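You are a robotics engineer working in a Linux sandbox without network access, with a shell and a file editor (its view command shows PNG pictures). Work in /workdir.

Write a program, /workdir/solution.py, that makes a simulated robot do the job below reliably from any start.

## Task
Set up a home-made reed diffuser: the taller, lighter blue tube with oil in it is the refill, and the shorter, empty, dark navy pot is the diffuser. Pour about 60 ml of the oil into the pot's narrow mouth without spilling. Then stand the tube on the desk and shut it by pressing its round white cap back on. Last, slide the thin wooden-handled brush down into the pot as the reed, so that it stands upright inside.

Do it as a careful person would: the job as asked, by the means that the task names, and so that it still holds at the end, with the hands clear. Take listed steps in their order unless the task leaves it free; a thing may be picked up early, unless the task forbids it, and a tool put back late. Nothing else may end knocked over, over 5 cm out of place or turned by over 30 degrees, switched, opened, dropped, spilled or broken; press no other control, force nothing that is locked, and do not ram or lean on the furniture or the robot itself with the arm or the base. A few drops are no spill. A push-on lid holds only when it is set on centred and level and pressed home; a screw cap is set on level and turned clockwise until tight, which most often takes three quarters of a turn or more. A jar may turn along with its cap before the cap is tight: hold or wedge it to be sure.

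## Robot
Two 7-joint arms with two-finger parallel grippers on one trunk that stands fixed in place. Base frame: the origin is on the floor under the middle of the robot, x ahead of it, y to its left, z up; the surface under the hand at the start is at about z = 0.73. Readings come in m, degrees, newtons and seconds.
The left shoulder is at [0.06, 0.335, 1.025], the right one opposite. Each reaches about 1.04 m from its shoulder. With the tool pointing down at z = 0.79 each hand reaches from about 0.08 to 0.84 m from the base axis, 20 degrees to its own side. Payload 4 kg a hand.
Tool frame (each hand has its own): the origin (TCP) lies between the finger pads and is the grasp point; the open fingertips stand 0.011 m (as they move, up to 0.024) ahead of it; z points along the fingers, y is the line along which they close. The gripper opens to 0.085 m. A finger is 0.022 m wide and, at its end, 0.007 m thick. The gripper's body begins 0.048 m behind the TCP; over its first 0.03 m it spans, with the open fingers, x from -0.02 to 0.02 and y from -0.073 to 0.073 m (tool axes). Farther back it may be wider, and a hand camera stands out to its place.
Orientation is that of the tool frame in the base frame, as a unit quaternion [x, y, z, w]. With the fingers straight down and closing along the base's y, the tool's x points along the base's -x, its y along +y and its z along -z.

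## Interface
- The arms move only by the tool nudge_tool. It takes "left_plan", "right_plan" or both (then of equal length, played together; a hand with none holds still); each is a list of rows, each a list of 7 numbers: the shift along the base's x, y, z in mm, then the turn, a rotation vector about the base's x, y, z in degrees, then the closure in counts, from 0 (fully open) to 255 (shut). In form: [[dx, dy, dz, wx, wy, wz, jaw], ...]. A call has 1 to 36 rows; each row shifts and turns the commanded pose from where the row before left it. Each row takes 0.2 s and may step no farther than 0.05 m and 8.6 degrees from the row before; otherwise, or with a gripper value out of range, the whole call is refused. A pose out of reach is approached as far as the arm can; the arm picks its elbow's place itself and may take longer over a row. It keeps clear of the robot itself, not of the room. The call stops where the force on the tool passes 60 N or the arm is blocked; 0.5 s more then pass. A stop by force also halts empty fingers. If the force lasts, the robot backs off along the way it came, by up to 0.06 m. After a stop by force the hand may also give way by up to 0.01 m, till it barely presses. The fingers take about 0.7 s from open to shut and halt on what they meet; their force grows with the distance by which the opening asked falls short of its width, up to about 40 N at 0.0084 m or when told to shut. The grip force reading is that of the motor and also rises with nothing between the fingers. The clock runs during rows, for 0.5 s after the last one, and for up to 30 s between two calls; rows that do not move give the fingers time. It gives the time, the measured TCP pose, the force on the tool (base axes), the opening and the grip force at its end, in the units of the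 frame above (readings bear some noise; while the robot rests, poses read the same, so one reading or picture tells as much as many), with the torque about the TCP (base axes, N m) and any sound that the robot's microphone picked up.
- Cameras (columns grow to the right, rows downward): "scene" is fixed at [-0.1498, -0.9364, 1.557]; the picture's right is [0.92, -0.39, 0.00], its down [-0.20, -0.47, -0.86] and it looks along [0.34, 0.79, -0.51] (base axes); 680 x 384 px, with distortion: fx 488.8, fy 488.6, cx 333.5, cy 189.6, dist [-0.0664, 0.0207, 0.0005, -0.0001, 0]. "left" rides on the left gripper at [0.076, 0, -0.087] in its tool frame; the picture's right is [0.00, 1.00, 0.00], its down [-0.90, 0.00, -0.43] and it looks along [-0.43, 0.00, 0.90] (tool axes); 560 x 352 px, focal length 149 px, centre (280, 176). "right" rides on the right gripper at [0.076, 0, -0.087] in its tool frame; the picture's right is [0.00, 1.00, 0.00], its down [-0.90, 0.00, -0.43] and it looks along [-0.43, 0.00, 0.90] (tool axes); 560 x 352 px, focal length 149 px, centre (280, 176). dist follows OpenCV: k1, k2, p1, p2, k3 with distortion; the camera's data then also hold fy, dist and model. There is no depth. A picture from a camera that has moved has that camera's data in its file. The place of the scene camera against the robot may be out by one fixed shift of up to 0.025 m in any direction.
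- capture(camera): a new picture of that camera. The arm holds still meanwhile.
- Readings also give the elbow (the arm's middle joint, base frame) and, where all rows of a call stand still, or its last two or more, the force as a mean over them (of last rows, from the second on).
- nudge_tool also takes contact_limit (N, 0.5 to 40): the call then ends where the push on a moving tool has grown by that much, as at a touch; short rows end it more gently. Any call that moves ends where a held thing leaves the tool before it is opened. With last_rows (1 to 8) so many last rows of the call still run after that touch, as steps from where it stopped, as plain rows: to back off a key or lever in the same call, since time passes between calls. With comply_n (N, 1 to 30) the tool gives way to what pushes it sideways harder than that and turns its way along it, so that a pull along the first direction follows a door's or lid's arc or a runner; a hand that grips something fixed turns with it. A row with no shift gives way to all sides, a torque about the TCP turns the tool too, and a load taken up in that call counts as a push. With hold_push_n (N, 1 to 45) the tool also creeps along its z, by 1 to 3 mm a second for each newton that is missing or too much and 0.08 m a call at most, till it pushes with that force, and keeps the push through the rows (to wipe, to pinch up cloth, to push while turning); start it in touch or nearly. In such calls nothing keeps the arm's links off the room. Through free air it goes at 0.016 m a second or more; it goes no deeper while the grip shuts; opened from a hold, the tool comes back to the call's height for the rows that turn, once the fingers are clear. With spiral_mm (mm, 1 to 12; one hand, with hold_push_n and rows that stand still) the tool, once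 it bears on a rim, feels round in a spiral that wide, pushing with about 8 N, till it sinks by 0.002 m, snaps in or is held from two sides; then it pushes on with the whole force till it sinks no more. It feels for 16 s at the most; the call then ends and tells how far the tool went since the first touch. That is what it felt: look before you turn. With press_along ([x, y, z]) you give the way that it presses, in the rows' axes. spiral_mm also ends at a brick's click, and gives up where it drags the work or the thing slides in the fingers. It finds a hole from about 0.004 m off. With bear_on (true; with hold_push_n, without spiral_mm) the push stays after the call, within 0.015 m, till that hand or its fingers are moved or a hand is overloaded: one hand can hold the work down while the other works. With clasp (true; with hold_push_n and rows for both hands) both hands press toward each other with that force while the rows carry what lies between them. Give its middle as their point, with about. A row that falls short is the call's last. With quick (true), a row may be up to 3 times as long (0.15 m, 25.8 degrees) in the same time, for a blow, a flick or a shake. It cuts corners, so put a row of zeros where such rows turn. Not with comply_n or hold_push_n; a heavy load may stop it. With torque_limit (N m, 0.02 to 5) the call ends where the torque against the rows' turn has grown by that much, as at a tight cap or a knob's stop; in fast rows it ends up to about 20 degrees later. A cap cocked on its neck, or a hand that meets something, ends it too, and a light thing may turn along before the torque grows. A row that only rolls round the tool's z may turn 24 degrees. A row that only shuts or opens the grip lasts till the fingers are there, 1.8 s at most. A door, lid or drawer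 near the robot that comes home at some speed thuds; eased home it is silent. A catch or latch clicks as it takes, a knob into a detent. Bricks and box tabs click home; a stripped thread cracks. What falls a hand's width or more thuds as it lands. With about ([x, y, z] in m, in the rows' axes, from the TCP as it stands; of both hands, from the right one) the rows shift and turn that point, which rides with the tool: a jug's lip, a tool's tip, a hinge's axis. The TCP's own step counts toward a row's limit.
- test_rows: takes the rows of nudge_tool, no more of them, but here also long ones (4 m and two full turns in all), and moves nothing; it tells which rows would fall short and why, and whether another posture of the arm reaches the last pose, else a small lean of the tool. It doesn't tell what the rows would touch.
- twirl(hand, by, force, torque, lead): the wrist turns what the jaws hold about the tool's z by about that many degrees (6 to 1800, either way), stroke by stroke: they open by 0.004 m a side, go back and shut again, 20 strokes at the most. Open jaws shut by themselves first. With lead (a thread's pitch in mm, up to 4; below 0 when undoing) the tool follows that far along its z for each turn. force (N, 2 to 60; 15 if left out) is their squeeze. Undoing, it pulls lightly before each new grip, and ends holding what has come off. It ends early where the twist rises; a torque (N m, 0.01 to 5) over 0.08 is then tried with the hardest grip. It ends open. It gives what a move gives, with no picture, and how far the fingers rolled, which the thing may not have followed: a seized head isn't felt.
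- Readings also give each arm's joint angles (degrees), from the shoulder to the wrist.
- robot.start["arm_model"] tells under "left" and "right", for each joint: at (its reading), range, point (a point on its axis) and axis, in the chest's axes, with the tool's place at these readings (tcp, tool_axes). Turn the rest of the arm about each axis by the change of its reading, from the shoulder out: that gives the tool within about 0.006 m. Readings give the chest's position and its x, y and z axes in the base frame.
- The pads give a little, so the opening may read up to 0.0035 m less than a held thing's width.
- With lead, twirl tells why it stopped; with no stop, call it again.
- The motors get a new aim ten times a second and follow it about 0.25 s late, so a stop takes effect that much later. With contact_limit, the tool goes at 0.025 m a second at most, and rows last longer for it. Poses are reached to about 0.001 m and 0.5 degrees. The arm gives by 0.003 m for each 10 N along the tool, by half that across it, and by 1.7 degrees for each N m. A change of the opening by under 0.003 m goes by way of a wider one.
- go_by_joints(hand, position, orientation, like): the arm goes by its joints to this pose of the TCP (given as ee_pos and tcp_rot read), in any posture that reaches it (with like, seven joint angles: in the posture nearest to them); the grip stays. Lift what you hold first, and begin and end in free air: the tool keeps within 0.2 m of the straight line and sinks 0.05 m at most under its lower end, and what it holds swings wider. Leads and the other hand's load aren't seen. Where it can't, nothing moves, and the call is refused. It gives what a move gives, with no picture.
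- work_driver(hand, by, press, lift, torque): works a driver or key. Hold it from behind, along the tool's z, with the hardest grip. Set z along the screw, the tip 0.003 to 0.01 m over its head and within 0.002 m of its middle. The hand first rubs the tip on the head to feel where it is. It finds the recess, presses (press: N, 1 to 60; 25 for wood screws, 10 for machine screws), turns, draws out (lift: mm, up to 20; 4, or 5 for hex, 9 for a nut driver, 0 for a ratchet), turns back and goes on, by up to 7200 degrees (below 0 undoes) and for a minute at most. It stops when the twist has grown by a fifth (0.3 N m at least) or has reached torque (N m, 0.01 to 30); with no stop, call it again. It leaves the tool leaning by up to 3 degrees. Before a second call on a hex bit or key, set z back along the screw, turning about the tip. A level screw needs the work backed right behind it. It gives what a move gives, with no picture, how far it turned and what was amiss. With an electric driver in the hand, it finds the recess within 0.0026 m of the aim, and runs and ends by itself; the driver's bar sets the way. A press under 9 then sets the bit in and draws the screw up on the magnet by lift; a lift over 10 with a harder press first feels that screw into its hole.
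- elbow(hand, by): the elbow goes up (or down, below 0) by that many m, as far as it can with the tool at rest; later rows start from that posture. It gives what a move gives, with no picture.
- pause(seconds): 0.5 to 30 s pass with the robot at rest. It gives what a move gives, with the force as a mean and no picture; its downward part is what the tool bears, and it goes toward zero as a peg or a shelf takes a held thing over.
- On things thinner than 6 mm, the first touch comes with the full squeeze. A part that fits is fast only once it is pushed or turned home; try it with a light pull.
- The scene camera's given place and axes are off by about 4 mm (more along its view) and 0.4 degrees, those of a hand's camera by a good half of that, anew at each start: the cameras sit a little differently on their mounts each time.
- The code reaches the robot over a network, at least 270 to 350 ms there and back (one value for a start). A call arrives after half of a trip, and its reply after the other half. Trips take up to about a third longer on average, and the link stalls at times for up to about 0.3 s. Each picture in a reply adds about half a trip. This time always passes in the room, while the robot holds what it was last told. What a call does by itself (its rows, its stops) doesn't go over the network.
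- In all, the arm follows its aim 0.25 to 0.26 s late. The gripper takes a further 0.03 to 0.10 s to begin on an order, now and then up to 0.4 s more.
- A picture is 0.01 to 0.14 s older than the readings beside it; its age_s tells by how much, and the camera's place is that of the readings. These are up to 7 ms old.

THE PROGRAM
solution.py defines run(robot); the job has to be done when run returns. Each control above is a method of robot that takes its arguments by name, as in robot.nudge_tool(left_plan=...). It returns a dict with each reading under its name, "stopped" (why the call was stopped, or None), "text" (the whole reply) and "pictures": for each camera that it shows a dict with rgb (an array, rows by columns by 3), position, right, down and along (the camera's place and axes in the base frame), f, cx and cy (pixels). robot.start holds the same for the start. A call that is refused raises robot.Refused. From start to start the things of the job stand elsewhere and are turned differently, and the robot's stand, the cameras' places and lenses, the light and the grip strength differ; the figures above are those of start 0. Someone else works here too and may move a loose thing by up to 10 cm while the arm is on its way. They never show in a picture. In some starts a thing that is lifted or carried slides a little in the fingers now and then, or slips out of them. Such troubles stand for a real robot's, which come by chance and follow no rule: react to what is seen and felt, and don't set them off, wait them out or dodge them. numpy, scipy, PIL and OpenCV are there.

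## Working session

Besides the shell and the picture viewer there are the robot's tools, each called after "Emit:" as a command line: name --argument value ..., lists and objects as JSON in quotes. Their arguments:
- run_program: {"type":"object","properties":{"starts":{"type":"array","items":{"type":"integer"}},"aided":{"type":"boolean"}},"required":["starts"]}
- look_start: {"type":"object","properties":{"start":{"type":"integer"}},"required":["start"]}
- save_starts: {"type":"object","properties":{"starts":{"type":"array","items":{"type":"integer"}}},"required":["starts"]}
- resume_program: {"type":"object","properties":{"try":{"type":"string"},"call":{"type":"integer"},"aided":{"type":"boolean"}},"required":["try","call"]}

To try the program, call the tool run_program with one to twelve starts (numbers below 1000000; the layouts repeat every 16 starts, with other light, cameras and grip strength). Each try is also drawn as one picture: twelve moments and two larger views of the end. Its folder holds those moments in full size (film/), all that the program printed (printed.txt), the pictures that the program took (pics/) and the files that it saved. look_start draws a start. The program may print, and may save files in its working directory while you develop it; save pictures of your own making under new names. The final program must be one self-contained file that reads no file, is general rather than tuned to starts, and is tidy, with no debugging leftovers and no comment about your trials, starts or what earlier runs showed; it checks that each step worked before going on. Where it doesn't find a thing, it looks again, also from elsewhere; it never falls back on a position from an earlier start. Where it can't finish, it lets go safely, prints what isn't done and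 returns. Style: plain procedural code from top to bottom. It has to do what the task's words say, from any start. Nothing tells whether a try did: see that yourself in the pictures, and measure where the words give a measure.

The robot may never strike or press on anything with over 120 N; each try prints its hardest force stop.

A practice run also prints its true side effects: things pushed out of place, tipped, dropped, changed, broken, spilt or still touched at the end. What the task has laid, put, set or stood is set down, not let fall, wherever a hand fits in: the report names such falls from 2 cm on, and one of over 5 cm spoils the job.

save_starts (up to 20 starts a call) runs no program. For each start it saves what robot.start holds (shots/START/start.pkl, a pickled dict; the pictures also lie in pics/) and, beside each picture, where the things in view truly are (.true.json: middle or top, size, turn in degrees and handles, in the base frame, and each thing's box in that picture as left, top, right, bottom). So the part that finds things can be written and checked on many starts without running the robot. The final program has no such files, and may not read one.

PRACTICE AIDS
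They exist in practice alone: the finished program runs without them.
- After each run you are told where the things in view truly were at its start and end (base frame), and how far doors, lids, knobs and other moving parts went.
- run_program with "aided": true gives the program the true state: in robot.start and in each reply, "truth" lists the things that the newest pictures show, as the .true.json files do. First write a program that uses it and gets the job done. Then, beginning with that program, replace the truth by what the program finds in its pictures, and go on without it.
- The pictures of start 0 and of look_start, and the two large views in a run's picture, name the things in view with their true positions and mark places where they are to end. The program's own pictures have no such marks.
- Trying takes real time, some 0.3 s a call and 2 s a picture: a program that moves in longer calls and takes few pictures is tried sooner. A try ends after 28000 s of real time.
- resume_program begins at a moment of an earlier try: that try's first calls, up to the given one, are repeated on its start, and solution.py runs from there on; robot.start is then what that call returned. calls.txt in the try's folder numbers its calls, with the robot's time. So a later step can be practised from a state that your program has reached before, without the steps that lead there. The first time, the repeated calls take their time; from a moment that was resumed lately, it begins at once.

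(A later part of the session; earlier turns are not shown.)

View /workdir/dev/v.png

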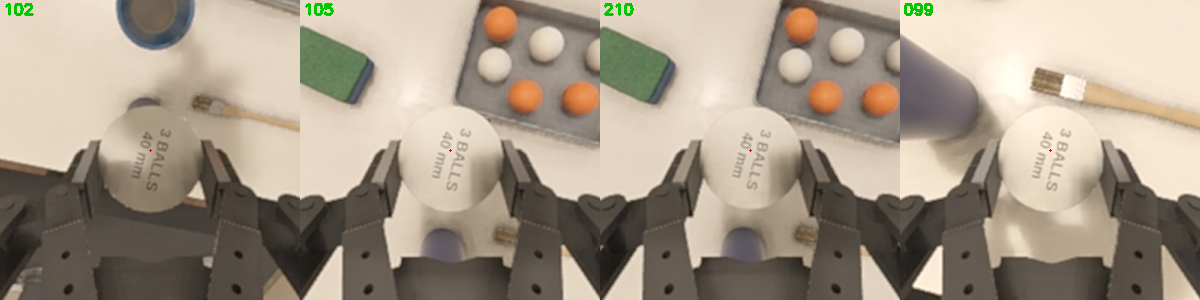

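```bash
cd /workdir && wc -l dev/p1.py dev/p2.py dev/p3.py && cat dev/p3.py
```

```text
  445 dev/p1.py
  269 dev/p2.py
  658 dev/p3.py
 1372 total


# ---------------------------------------------------------------- taking hold and letting go

def approach(grasp):
    """The poses that lead to a grasp: high up, above all things, just short of it, and the grasp."""
    short = shifted(grasp, -0.055 * tool_axes(grasp)[:, 2])
    return [np.r_[above(short, HIGH), grasp[3], max(grasp[4], 60)], at_height(short, CLEAR), short, grasp]


def squeezing(job):
    """Whether something keeps the fingers from closing as far as asked."""
    return reading(job, "grip_width") > OPEN * (1 - job.jaw[job.hand] / 255) + 0.0015


def take(job, name, point):
    """Shuts the fingers on a thing whose outline has its origin at point, and notes how it lies in them."""
    for opening in SQUEEZES[name]:
        set_jaw(job, opening)
        if squeezing(job):
            break
    here = pose_now(job)
    offset = (point - here[:3]) @ tool_now(job)
    job.load = SimpleNamespace(name=name, rests=[(point, here[3])], first=(offset, here[4]), offset=offset,
                               pitch=here[4])
    if not holding(job):
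        raise Trouble(f"the fingers missed the {name}")


def holding(job):
    least, most = WIDTHS[job.load.name]
    return squeezing(job) and least < reading(job, "grip_width") < most


def load_axes(job):
    """The held thing's own ahead, left and up, in the tool frame."""
    return tool_axes(np.array([0, 0, 0, 0, job.load.pitch])).T


def load_place(job):
    return reading(job, "ee_pos") + tool_now(job) @ job.load.offset


def measure_load(job, pic):
    """Measures how the held thing lies in the fingers now, as it may slide. Tells whether it was made out.

    The load's offset is where its outline is in the tool frame; its pitch is that of the tool at which it
    is level as it was on the desk.
    """
    load = job.load
    fit = {"tube": fit_held_tube, "cap": fit_held_cap, "brush": fit_held_brush}[load.name]
    values, support = fit(pic, load_place(job), pic.tool @ load_axes(job))
    if support < (0.7 if load.name == "cap" else 0.6):
        return False
    load.offset = load.offset + load_axes(job) @ values[:3]
    load.pitch -= values[3]
    return True


def check_load(job):
    """Makes sure that the thing is still held well. Returns the picture."""
    load = job.load
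    if not holding(job):
        raise Trouble(f"the {load.name} is not in the fingers")
    pic = look(job)
    made_out = measure_load(job, pic)
    slip = np.linalg.norm(load.offset - load.first[0]), abs(load.pitch - load.first[1])
    if not made_out or np.any(np.greater(slip, PLAY[load.name])):
        raise Trouble(f"the {load.name} has slipped in the fingers")
    return pic


def lower_load(job, place, heading):
    """Brings the held thing over a place and lowers it gently onto the desk.

    The tube is kept upright. With the cap or the brush, the hand comes down as it took them and presses them flat.
    """
    load, here = job.load, pose_now(job)
    offset, pitch = (load.offset, load.pitch) if load.name == "tube" else load.first
    force, slack = (3, 0.004) if load.name == "tube" else (8, 0.015)
    rest = pose_for(place, heading, pitch, offset)
    lift = TURNING if here[4] < pitch - 45 else LIFT[load.name]
    over = shifted(rest, (lift if np.linalg.norm((place - load_place(job))[:2]) > 0.01 else 0.006) * UP)
    over[2] = max(over[2], here[2] + 0.004)
    move(job, at_height(here, over[2] - DESK), speed=0.06)
    move(job, over, speed=0.08)
    touched = over[2] > rest[2] + 0.015 and feel(job, shifted(rest, 0.012 * UP), 0.025, force)
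    touched = touched or feel(job, shifted(rest, -0.015 * UP), 0.008, force)
    measure_load(job, look(job))
    if not touched or load_place(job)[2] > place[2] + slack:
        raise Trouble(f"the {load.name} did not get down to the desk")


def rest_below(job):
    """The resting place straight below the held thing, and the hand's heading."""
    return np.r_[load_place(job)[:2], job.load.rests[0][0][2]], pose_now(job)[3]


def put_down(job):
    """Sets the held thing down at the first of its resting places that it gets to, or else straight below.

    A tube that has slid down to the desk is stood right there.
    """
    load = job.load
    if load.name == "tube" and load_place(job)[2] < rest_below(job)[0][2] + 0.004:
        load.rests.insert(0, rest_below(job))
    for rest in load.rests:
        try:
            lower_load(job, *rest)
            return
        except Trouble:
            if not holding(job):
                raise
    lower_load(job, *rest_below(job))


def let_go(job):
    name, job.load = job.load.name, None
    set_jaw(job, OPENING[name])


def withdraw(job):
    """Draws the empty hand back and up; where the arm can't go that way, the fingers turn down as it rises."""
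    here = pose_now(job)
    if here[2] < DESK + CLEAR - 0.01:
        glide(job, [approach(here)[2]], 0.05, 25)
    for pitch in (here[4], 75, 90):
        here = np.r_[pose_now(job)[:4], pitch]
        high = np.r_[above(here, HIGH), here[3], max(pitch, 60)]
        glide(job, [at_height(here, max(here[2] - DESK, CLEAR)), high], 0.12, 25)
        if shortfall(job, high)[2] < 0.05:
            break
    set_jaw(job, OPEN)


# ---------------------------------------------------------------- pouring

def tilt_for(kept):
    """The tilt at which the tube can keep just so many ml."""
    tilts, bore = np.arange(0, 90, 0.1), BORE["tube"]
    across = span(bore, bore / 100)
    depths = HEIGHT["tube"] - FLOOR - np.outer(np.tan(np.radians(tilts)), bore - across)
    volumes = np.maximum(depths, 0) @ (2 * np.sqrt(np.abs(bore ** 2 - across ** 2))) * bore / 100 * 1e6
    return np.interp(-kept, -volumes, tilts)


def pouring_pose(mouth, heading, tilt, load, back=0.004):
    """The pose that holds the tilted tube with its lip low over the pot, so far back from the mouth's middle."""
    angle, ahead = np.radians(tilt), level(heading)
    height = max(0.009 + 0.022 / max(np.tan(angle), 0.7), CARRY + HEIGHT["tube"] * np.cos(angle) - HEIGHT["pot"])
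    rim = mouth + height * UP - back * ahead - RADIUS["tube"] * (np.cos(angle) * ahead - np.sin(angle) * UP)
    return pose_for(rim, heading, load.pitch + tilt, load.offset)


def carrying_pose(place, heading, load):
    return pose_for(above(place, CARRY + HEIGHT["tube"]), heading, load.pitch, load.offset)


def beside(pot, heading):
    """Where the tube is tilted and righted."""
    return above(pot, 0) - 0.1 * level(heading)


def tube_grasp(place, heading):
    return pose_for(above(place, HEIGHT["tube"] - TUBE_GRIP), heading, TUBE_PITCH)


def place_for_tube(job):
    """A bare spot near the tube's own that leaves the hand room at the other things."""
    tube = above(job.places["tube"], 0)
    spots = tube + grid(span(0.1, 0.01), span(0.1, 0.01), [0])
    costs = np.linalg.norm(spots - tube, axis=1) ** 2 * np.where(bare_share(job, spots) < 1, 1000, 0.1)
    costs += 0.003 * (1 - bare_share(job, spots, radius=0.07))
    for name in job.places.keys() & {"pot", "cap"}:
        costs += np.maximum(0.14 - np.linalg.norm(spots[:, :2] - job.places[name], axis=1), 0) ** 2
    if "brush" in job.places:
        grasp, balls = brush_grasp(job.places["brush"], 100), hand_balls(OPENING["brush"])
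        centres = grasp[:3] + balls[:, :3] @ tool_axes(grasp).T
        rooms = [(distances(centres, [(x, y, RADIUS["cap"], 0.15)]) - balls[:, 3]).min() for x, y, _ in spots]
        costs += 3 * np.maximum(0.035 - np.array(rooms), 0) ** 2
    return spots[costs.argmin()]


def ways_to_pour(job, spot):
    """The ways to take the tube from the side, pour from it and stand it on the spot."""
    pot, axis = job.places["pot"], tool_axes(np.array([0, 0, 0, 0, TUBE_PITCH]))[2]
    load = SimpleNamespace(offset=TUBE_GRIP * axis, pitch=TUBE_PITCH)
    loaded = np.vstack([hand_balls(0.05), [(*((TUBE_GRIP - depth) * axis), RADIUS["tube"])
                                           for depth in np.linspace(0, HEIGHT["tube"] - 0.02, 5)]])
    for heading in span(135, 15):
        reach, leave = approach(tube_grasp(job.places["tube"], heading)), approach(tube_grasp(spot, heading))
        cost = sum(crowding(job, path, hand_balls(OPEN), {"tube"}) for path in (reach, leave))
        for toward in heading + span(90, 22.5):
            carry = [carrying_pose(place, turn, load) for place, turn
                     in ((job.places["tube"], heading), (beside(pot, toward), toward), (spot, heading))]
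            tip = [carry[1], *(pouring_pose(above(pot, HEIGHT["pot"]), toward, tilt, load) for tilt in (38, 78))]
            yield SimpleNamespace(
                path=[*reach, *tip, *carry[1:], *leave[:1:-1]], heading=heading, toward=toward,
                cost=cost + crowding(job, carry, loaded, {"tube"}) + crowding(job, tip, loaded, {"tube", "pot"})
                + 4 * (1 - bare_share(job, np.linspace(spot, beside(pot, toward), 5)).mean()))


def carry_tube(job, place, heading):
    """Carries the tube upright in short legs; after each, sees that it is still held and the pot has stayed."""
    start, end = np.r_[load_place(job)[:2], pose_now(job)[3]], np.r_[place[:2], heading]
    end[2] = start[2] + (heading - start[2] + 180) % 360 - 180
    for station in np.linspace(start, end, int(np.linalg.norm((end - start)[:2]) / 0.08) + 2)[1:]:
        creep(job, carrying_pose(station, station[2], job.load))
        pic = check_load(job)
        mouth = project(pic, above(job.places["pot"], HEIGHT["pot"] - 0.01) + 0.6 * RADIUS["pot"] * spokes(12))
        lip = project(pic, load_place(job) + RADIUS["tube"] * level_axes(pic)[:, 0])
        in_view = np.all((mouth > 0) & (mouth < [2 * pic.centre[0], lip[1]]))
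        if in_view and pixels(pic.dark, mouth).mean() < 0.4:
            raise Trouble("the pot is not where it was")


def oil_in_tube(job, pic):
    return measure_oil(pic, "tube", load_place(job), pic.tool @ load_axes(job))


def tilt_now(job):
    return pose_now(job)[4] - job.load.pitch


def tilt_tube(job, mouth, heading, tilt, seconds, **lip):
    """Tilts the tube about its lip, which stays over the pot."""
    tilts = np.linspace(tilt_now(job), tilt, 6)
    move(job, *(pouring_pose(mouth, heading, tilt, job.load, **lip) for tilt in tilts[1:]),
         speed=0.025, turning=max(np.ptp(tilts) / seconds, 0.8))


def tip_out(job, heading):
    """Tilts the tube by stages until it can hold only what it is to keep, and rights it again.

    Returns how many ml have gone over by now, by the tilt and by the levels in the pot and in the tube.
    """
    mouth, dry = above(job.places["pot"], HEIGHT["pot"]), tilt_for(job.oil) - 8
    try:
        move(job, pouring_pose(mouth, heading, dry - 8, job.load, back=0.052), speed=0.04, turning=10)
        mouth = measure_top(check_load(job), "pot", mouth)
        move(job, pouring_pose(mouth, heading, dry, job.load), speed=0.03, turning=8)
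        check_load(job)
        for tilt in tilt_for(job.oil + np.array([1 / 3, 2 / 3, 0.9, 1, 1, 1]) * (job.keep - job.oil)):
            if tilt_now(job) < tilt - 0.5:
                tilt_tube(job, mouth, heading, tilt, 5)
                mouth = measure_top(check_load(job), "pot", mouth)
        order(job, "pause", seconds=3)
        tilt_tube(job, mouth, heading, dry + 12, 2.5, back=0.016)
        order(job, "pause", seconds=2)
        pic = look(job)
    finally:
        if tilt_now(job) > dry + 2:
            tilt_tube(job, mouth, heading, dry, 2, back=0.012)
        move(job, carrying_pose(beside(mouth, heading), heading, job.load), speed=0.04, turning=12)
    in_pot = measure_oil(pic, "pot", measure_top(pic, "pot", mouth), level_axes(pic))
    in_tube = oil_in_tube(job, check_load(job))
    if in_pot is None and in_tube is None:
        raise Trouble("the oil could not be made out")
    amounts = [job.oil - job.keep - CLING, in_pot, None if in_tube is None else job.oil - in_tube]
    return np.median([amount for amount in amounts if amount is not None])


def pour_oil(job):
    survey(job, "tube", "pot")
    if job.oil is None:
        job.spot = place_for_tube(job)
    way = set_out(job, list(ways_to_pour(job, job.spot)))
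    move(job, way.path[1])
    look_again(job, "tube")
    rim = above(job.places["tube"], HEIGHT["tube"])
    for stage in (2, 3):
        creep(job, approach(tube_grasp(rim, way.heading))[stage])
        rim = measure_top(look(job), "tube", rim)
    take(job, "tube", rim)
    pic = check_load(job)
    job.load.rests.insert(0, (np.r_[job.spot[:2], load_place(job)[2]], way.heading))
    if job.oil is None:
        job.oil = oil_in_tube(job, pic)
        if job.oil is None:
            raise Trouble("the oil could not be made out")
        job.keep = job.oil - DOSE - CLING
    move(job, shifted(pose_now(job), CARRY * UP), speed=0.04)
    check_load(job)
    for _ in range(3):
        if job.poured < DOSE - 4:
            carry_tube(job, beside(job.places["pot"], way.toward), way.toward)
            job.poured = tip_out(job, way.toward)
            job.keep = max(job.keep - (DOSE - job.poured), job.oil - DOSE - 12)
    if job.poured < DOSE - 8:
        raise Trouble("too little oil has come out")
    carry_tube(job, job.spot, way.heading)
    put_down(job)
    let_go(job)


# ---------------------------------------------------------------- capping

def cap_grasp(cap, heading, pitch, height=0.012):
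    return pose_for(above(cap, height), heading, pitch, (0, 0, 0.013))


def camera_over(place, heading, pitch=90, height=CLEAR):
    """The pose, fingers down, from which the camera looks down on a place."""
    return pose_for(above(place, height), heading, pitch, (0.076, 0, 0))


def ways_to_cap(job):
    """The ways to take the cap from above and set it on the tube."""
    tube = job.places["tube"]
    for heading, pitch in grid(np.arange(-180, 180, 15), [90, 75, 60]):
        reach = approach(cap_grasp(job.places["cap"], heading, pitch))
        press = approach(shifted(cap_grasp(tube, heading, pitch), (HEIGHT["tube"] - CAP_SEAT) * UP))
        yield SimpleNamespace(
            path=[*reach, reach[1], camera_over(tube, heading), *press[2:]], heading=heading, pitch=pitch,
            cost=crowding(job, reach, hand_balls(OPENING["cap"]), {"cap"}) + (90 - pitch) / 10
            + crowding(job, press, hand_balls(OPENING["cap"]), {"cap", "tube"}))


def ways_to_turn(job):
    """The ways to rock the hand to and fro over the cap."""
    cap = job.places["cap"]
    for heading in np.arange(-180, 180, 15):
        path = [*approach(cap_grasp(cap, heading, 90)), *(cap_grasp(cap, heading, pitch) for pitch in (40, 85, 130))]
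        yield SimpleNamespace(path=path, heading=heading, pitch=90,
                              cost=crowding(job, path, hand_balls(OPENING["cap"]), {"cap"}))


def reach_cap(job, way):
    """Brings the open fingers round the cap. Returns the middle of its upper face."""
    set_jaw(job, OPENING["cap"])
    move(job, way.path[1])
    job.views.append(look_again(job, "cap"))
< truncated lines 338-346 >
...ay)
    for start, end in ((0.015, RADIUS["cap"]), (RADIUS["cap"], 0.015)):
        creep(job, cap_grasp(place, way.heading, 85, start), cap_grasp(place, way.heading, 40, start))
        set_jaw(job, 0)
        try:
            move(job, *(cap_grasp(place, way.heading, pitch, 0.04) for pitch in (40, 85, 130)), speed=0.04)
            feel(job, cap_grasp(place, way.heading, 130, end - 0.004), 0.008)
        finally:
            set_jaw(job, OPENING["cap"])
        place = place - 0.008 * level(way.heading)
    creep(job, cap_grasp(place, way.heading, 90, 0.04))


def seat_cap(job, rim, heading):
    """Lowers the cap, centred and level, until it sinks over the rim; if it lands on the rim, tries next to it."""
    load = job.load
    for shift in [np.zeros(3), np.zeros(3), *(0.0018 * spokes(6))]:
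        move(job, pose_for(rim + shift + (HEIGHT["cap"] + 0.014) * UP, heading, load.pitch, load.offset), speed=0.05)
        check_load(job)
        on_rim = pose_for(rim + shift + HEIGHT["cap"] * UP, heading, load.pitch, load.offset)
        for height, gain in ((0.009, 1), (0.006, 1 / 2), (0.003, 1 / 3)):
            move(job, shifted(pose_now(job), shortfall(job, on_rim) * [gain, gain, 1] + height * UP), speed=0.02)
        below = shifted(pose_now(job), (shortfall(job, on_rim)[2] - CAP_SEAT - 0.006) * UP)
        if (feel(job, below, 0.004) and shortfall(job, on_rim)[2] > CAP_SEAT / 2) or "snap" in job.heard:
            return
        move(job, shifted(pose_now(job), 0.012 * UP), speed=0.02)
    raise Trouble("the cap does not go onto the tube")


def press_cap(job, rim, heading):
    """Presses on the middle of the seated cap with the shut fingertips."""
    top = pose_for(rim + (HEIGHT["cap"] - CAP_SEAT) * UP, heading, 90, (0, 0, 0.024))
    move(job, shifted(pose_now(job), 0.025 * UP), shifted(top, 0.014 * UP), speed=0.04)
    set_jaw(job, 0)
    if not feel(job, shifted(top, -0.01 * UP), 0.006):
        raise Trouble("the cap is not on the tube")
    order(job, "nudge_tool", **{f"{job.hand}_plan": [[0] * 6 + [job.jaw[job.hand]]] * 12}, hold_push_n=30)
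    move(job, shifted(top, 0.025 * UP), speed=0.03)


def tug_cap(job, cap, grasp):
    """Takes the cap again and lifts it a little: it is fast if the tube's weight hangs on it."""
    set_jaw(job, OPENING["cap"])
    creep(job, shifted(grasp, 0.025 * UP), grasp)
    set_jaw(job, 0)
    job.load = cap
    move(job, shifted(grasp, 0.005 * UP), speed=0.01)
    order(job, "pause", seconds=3)
    if reading(job, "mean force")[2] > -0.7:
        raise Trouble("the cap does not hold")
    feel(job, shifted(grasp, -0.005 * UP), 0.006)
    let_go(job)


def cap_tube(job):
    survey(job, "cap", "tube")
    way = set_out(job, list(ways_to_cap(job)))
    top = reach_cap(job, way)
    if not any(shows_print(pic, top) for pic in job.views):
        withdraw(job)
        turn_cap_over(job)
        raise Trouble("the cap lay upside down and had to be turned over")
    grasp = pose_now(job)
    take(job, "cap", top)
    move(job, shifted(grasp, 0.03 * UP), speed=0.04)
    check_load(job)
    move(job, *approach(grasp)[2:0:-1])
    move(job, camera_over(job.places["tube"], way.heading))
    rim = measure_top(check_load(job), "tube", above(job.places["tube"], HEIGHT["tube"]))
    job.heard = ""
    seat_cap(job, rim, way.heading)
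    cap, grasp = job.load, pose_now(job)
    let_go(job)
    press_cap(job, rim, way.heading)
    if "snap" not in job.heard:
        tug_cap(job, cap, grasp)
    job.loose = ["pot", "brush"]
    del job.places["cap"]


# ---------------------------------------------------------------- the reed

def brush_grasp(brush, pitch, station=BRUSH_GRIP, turn=0):
    """A grasp so far from the brush's middle; unless it is turned round, with the camera over the bristles."""
    return pose_for(above(brush, BRUSH_AXIS) + station * level(brush[2]), brush[2] + turn, pitch, (0, 0, 0.021))


def reed_pose(tip, heading, lean, load):
    """The pose that holds the brush with the tip of its handle at a point, leaning toward the hand."""
    axis = np.cos(np.radians(lean)) * UP - np.sin(np.radians(lean)) * level(heading)
    return pose_for(tip + BRUSH_HALF * axis, heading, load.pitch - 90 - lean, load.offset)


def ways_to_reed(job):
    """The ways to take the brush from above, turn it upright and lower it into the pot."""
    brush, pot = job.places["brush"], job.places["pot"]
    for pitch in (90, 95, 100, 105, 110):
        reach = approach(brush_grasp(brush, pitch))
        load = SimpleNamespace(offset=(above(brush, BRUSH_AXIS) - reach[-1][:3]) @ tool_axes(reach[-1]), pitch=pitch)
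        cost = crowding(job, reach, hand_balls(OPENING["brush"]), {"brush"}) + ((pitch - 104) / 5) ** 2
        for heading in span(135, 15):
            leave = approach(reed_pose(above(pot, FLOOR), heading, REED_LEAN, load))
            lower = [at_height(leave[-1], TURNING), *leave[::-1]]
            beneath = np.linspace(above(brush, 0), above(pot, 0) - 0.15 * level(heading), 6)
            carry = [at_height(reach[2], OVERHEAD), camera_over(pot, heading, pitch, OVERHEAD)]
            yield SimpleNamespace(
                path=[*reach, *carry, *lower], heading=heading, grip=(pitch,),
                cost=cost + crowding(job, lower, hand_balls(OPEN), {"brush", "pot"})
                + 3 * (1 - bare_share(job, beneath[1:]).mean()))


def tightness(job, brush, grip=(95,)):
    """A cost that grows as the hand lacks room to take the brush, or the fingertips lack bare desk beside it."""
    grasp = brush_grasp(brush, *grip)
    tips = grasp[:3] + grid([0], [-0.023, 0.023], [0.021]) @ tool_axes(grasp).T
    return (crowding(job, approach(grasp), hand_balls(OPENING["brush"]), {"brush"})
            + 30 * (1 - bare_share(job, tips, "brush", 0.01).min()) ** 2)


def place_for_brush(job):
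    """A bare place near the brush's own where the hand has room to take it."""
    changes = grid(span(0.18, 0.03), span(0.18, 0.03), span(90, 45))
    places = job.places["brush"] + changes
    spots = above(places, 0) + span(0.09, 0.03)[:, None, None] * level(places[:, 2])
    costs = np.linalg.norm(changes * [5, 5, 0.005], axis=1) - 100 * bare_share(job, spots, "brush", 0.045).mean(0)
    return places[np.argmin(costs + [3 * tightness(job, place) for place in places])]


def ways_to_free(job, aim):
    """The ways to take the brush anywhere along its length, best not where it was tried before, and lay it down."""
    for grip in grid([45, 60, 75, 90, 105], span(0.075, 0.025), [0, 180]):
        pitch, station, _ = grip
        reach, leave = (approach(brush_grasp(place, *grip)) for place in (job.places["brush"], aim))
        cost = tightness(job, job.places["brush"], grip) + tightness(job, aim, grip)
        yield SimpleNamespace(
            path=[*reach, reach[0], *leave], grip=grip,
            cost=cost + abs(pitch - 90) / 20 + 70 * abs(station - BRUSH_GRIP) + 4 * job.stations.count(station))


def take_brush(job, way):
    """Feels for the desk with a finger on either side of the brush, and takes it."""
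    set_jaw(job, OPENING["brush"])
    move(job, way.path[1])
    look_again(job, "brush")
    creep(job, approach(brush_grasp(job.places["brush"], *way.grip))[2])
    look_again(job, "brush")
    grasp = brush_grasp(job.places["brush"], *way.grip)
    job.hindered = True  # until the fingers are shut on it
    creep(job, shifted(grasp, 0.012 * UP))
    if not feel(job, shifted(grasp, -0.01 * UP), speed=0.006):
        raise Trouble("the fingers did not meet the desk beside the brush")
    grasp[2] = pose_now(job)[2] + 0.002
    move(job, grasp, speed=0.01)
    take(job, "brush", above(job.places["brush"], BRUSH_AXIS))
    job.hindered = False


def lay_brush_flat(job):
    """Lets go of a brush that lies on its edge, as it would swing in that grip, and strokes it over with a finger."""
    let_go(job)
    over = shifted(pose_now(job), 0.011 * UP)
    strokes = [[over, shifted(over, 0.034 * level(over[3] + turn))] for turn in (90, -90)]
    creep(job, *min(strokes, key=lambda path: crowding(job, path, hand_balls(OPENING["brush"]), {"brush"})))


def free_brush(job):
    """Moves a brush that lies too near other things to where there is room to take it properly."""
    aim = place_for_brush(job)
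    way = set_out(job, list(ways_to_free(job, aim)))
    job.stations.append(way.grip[1])
    take_brush(job, way)
    job.load.rests.insert(0, (above(aim, BRUSH_AXIS), way.path[-1][3]))
    get_clear(job)


def check_handle(job):
    """Makes sure that the brush is held well and does not droop, which would shorten its handle in the picture."""
    pic = check_load(job)
    droop = np.radians(max(5, 107 - job.load.pitch)) * (BRUSH_HALF + BRUSH_GRIP)
    tips = grid([-BRUSH_HALF], span(0.012, 0.002), [-droop])
    if sample(pic, pic.wood, load_place(job) + tips @ (pic.tool @ load_axes(job)).T).max() < 0.5:
        raise Trouble("the brush droops in the fingers")


def measure_droop(job):
    """Notes and returns how far the upright brush has turned in the fingers, by its tip against the pot's far wall."""
    load, pic = job.load, check_load(job)
    droops = np.arange(0, 10, 0.5)
    angles, sides = grid(np.radians(droops), span(0.008, 0.002)).T
    length = BRUSH_HALF + BRUSH_GRIP
    tips = np.c_[BRUSH_GRIP - length * np.cos(angles), sides, -length * np.sin(angles)]
    blue = sample(pic, pic.blue, load_place(job) + tips @ (pic.tool @ load_axes(job)).T)
    droop = droops[blue.reshape(len(droops), -1).min(1) > 0.5].max(initial=0)
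    load.offset = load.offset - BRUSH_GRIP * np.radians(droop) * load_axes(job)[:, 2]
    load.pitch += droop
    return droop


def check_entry(pic, mouth, heading):
    """Makes sure that the held handle shows in the pot's mouth and is hidden by its near wall."""
    opening = mouth + np.vstack([0.006 * spokes(6), 0.014 * spokes(12)])
    wall = mouth - RADIUS["pot"] * level(heading) - np.linspace(0.01, 0.03, 5)[:, None] * UP
    if sample(pic, pic.wood, opening).mean() < 0.1 or sample(pic, pic.warmth, wall).mean() > -0.02:
        raise Trouble("the brush has missed the pot")


def ground_reed(job, mouth, heading):
    """Lowers the brush onto the pot's floor, as near the wall as it goes freely. Returns a picture of that."""
    for offset in (0.013, 0.007, 0):
        low = reed_pose(above(mouth, FLOOR + 0.012) - offset * level(heading), heading, REED_LEAN, job.load)
        touched = feel(job, low, 0.02, 1) or feel(job, shifted(low, -0.03 * UP), 0.006, 1)
        if not holding(job):
            raise Trouble("the brush is not in the fingers")
        pic = look(job)
        measure_load(job, pic)
        if touched and load_place(job)[2] < DESK + FLOOR + BRUSH_HALF + 0.015:
            return pic
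    raise Trouble("the brush did not meet the pot's floor")


def lower_reed(job, mouth, heading):
    """Turns the brush upright, slides it into the pot, and stands it on the floor."""
    load, entry = job.load, mouth + 0.02 * UP - 0.006 * level(heading)
    move(job, at_height(pose_now(job), TURNING - 0.05), at_height(reed_pose(entry, heading, 0, load), TURNING))
    check_load(job)
    creep(job, reed_pose(entry, heading, 0, load))
    while measure_droop(job) > 3:
        creep(job, reed_pose(entry, heading, 0, load))
    creep(job, *(reed_pose(entry - depth * UP, heading, 0, load) for depth in (0, 0.06)))
    check_entry(ground_reed(job, mouth, heading), mouth, heading)


def straighten_reed(job, mouth, heading):
    """If the brush that was let go has slid aslant in the pot, takes it again and stands it up."""
    axes = tool_axes(np.r_[mouth, heading, -REED_SLANT]) * [1, -1, -1]
    middle = above(mouth, FLOOR) + 0.02 * level(heading) + BRUSH_HALF * axes[:, 0]
    if not shows_reed_at(look(job), above(mouth, HEIGHT["pot"]), middle, axes):
        return
    creep(job, pose_for(middle + BRUSH_GRIP * axes[:, 0], heading, pose_now(job)[4], (0, 0, 0.012)))
    take(job, "brush", middle)
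    job.load.pitch += 90 + REED_SLANT
    try:
        move(job, shifted(pose_now(job), 0.004 * axes[:, 0]), speed=0.01)
        ground_reed(job, mouth, heading)
    finally:
        let_go(job)


def insert_brush(job):
    survey(job, "brush", "pot")
    if job.hindered or tightness(job, job.places["brush"]) > 12:
        free_brush(job)
        survey(job, "brush", "pot")
    way = set_out(job, list(ways_to_reed(job)))
    take_brush(job, way)
    if reading(job, "grip_width") < 0.01:
        lay_brush_flat(job)
        raise Trouble("the brush lay on its edge and had to be tipped over")
    grasp = pose_now(job)
    move(job, shifted(grasp, 0.03 * UP), speed=0.04)
    check_handle(job)
    short = approach(grasp)[2]
    move(job, short, at_height(short, OVERHEAD))
    move(job, camera_over(job.places["pot"], way.heading, job.load.pitch, OVERHEAD))
    mouth = measure_top(check_load(job), "pot", above(job.places["pot"], HEIGHT["pot"]))
    lower_reed(job, mouth, way.heading)
    let_go(job)
    straighten_reed(job, mouth, way.heading)


def stand_reed(job):
    attempt(job, insert_brush, "bringing the brush to the pot")
    get_clear(job)
    survey(job, "pot")
    if not reed_stands(job.views, job.places["pot"]) or search(job.views, "brush")[1] > 0.85:
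        raise Trouble("the brush does not stand in the pot")


# ---------------------------------------------------------------- the job

def attempt(job, action, title):
    """Carries out the action and tells whether it worked."""
    try:
        action(job)
    except (Trouble, job.robot.Refused) as trouble:
        print(f"While {title}: {trouble}.")
        return False
    return True


def get_clear(job):
    """Sets down what is still held, lets go and withdraws, as far as each of these works."""
    if job.load and holding(job):
        measure_load(job, look(job))
        attempt(job, put_down, "getting clear")
    if job.load:
        attempt(job, let_go, "getting clear")
    attempt(job, withdraw, "getting clear")


def run(robot):
    job = SimpleNamespace(robot=robot, now=robot.start, arms=robot.start["arm_model"], hand="right", heard="",
                          jaw={"left": 0, "right": 0}, loose=["tube", "pot", "cap", "brush"], places={},
                          views=[], clutter=None, load=None, spot=None, oil=None, keep=None, poured=0,
                          stations=[], hindered=False)
    steps = [(pour_oil, "pouring the oil and standing the tube on the desk"), (cap_tube, "capping the tube"),
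             (stand_reed, "standing the brush in the pot")]
    for index, (step, title) in enumerate(steps):
        for _ in range(ATTEMPTS):
            done = attempt(job, step, title)
            get_clear(job)
            if done:
                break
        else:
            print("Not done:", "; ".join(title for _, title in steps[index:]))
            return
    if not tube_stands(job.views, job.places["tube"]):
        print("Not done: the tube no longer stands where it was put")
```

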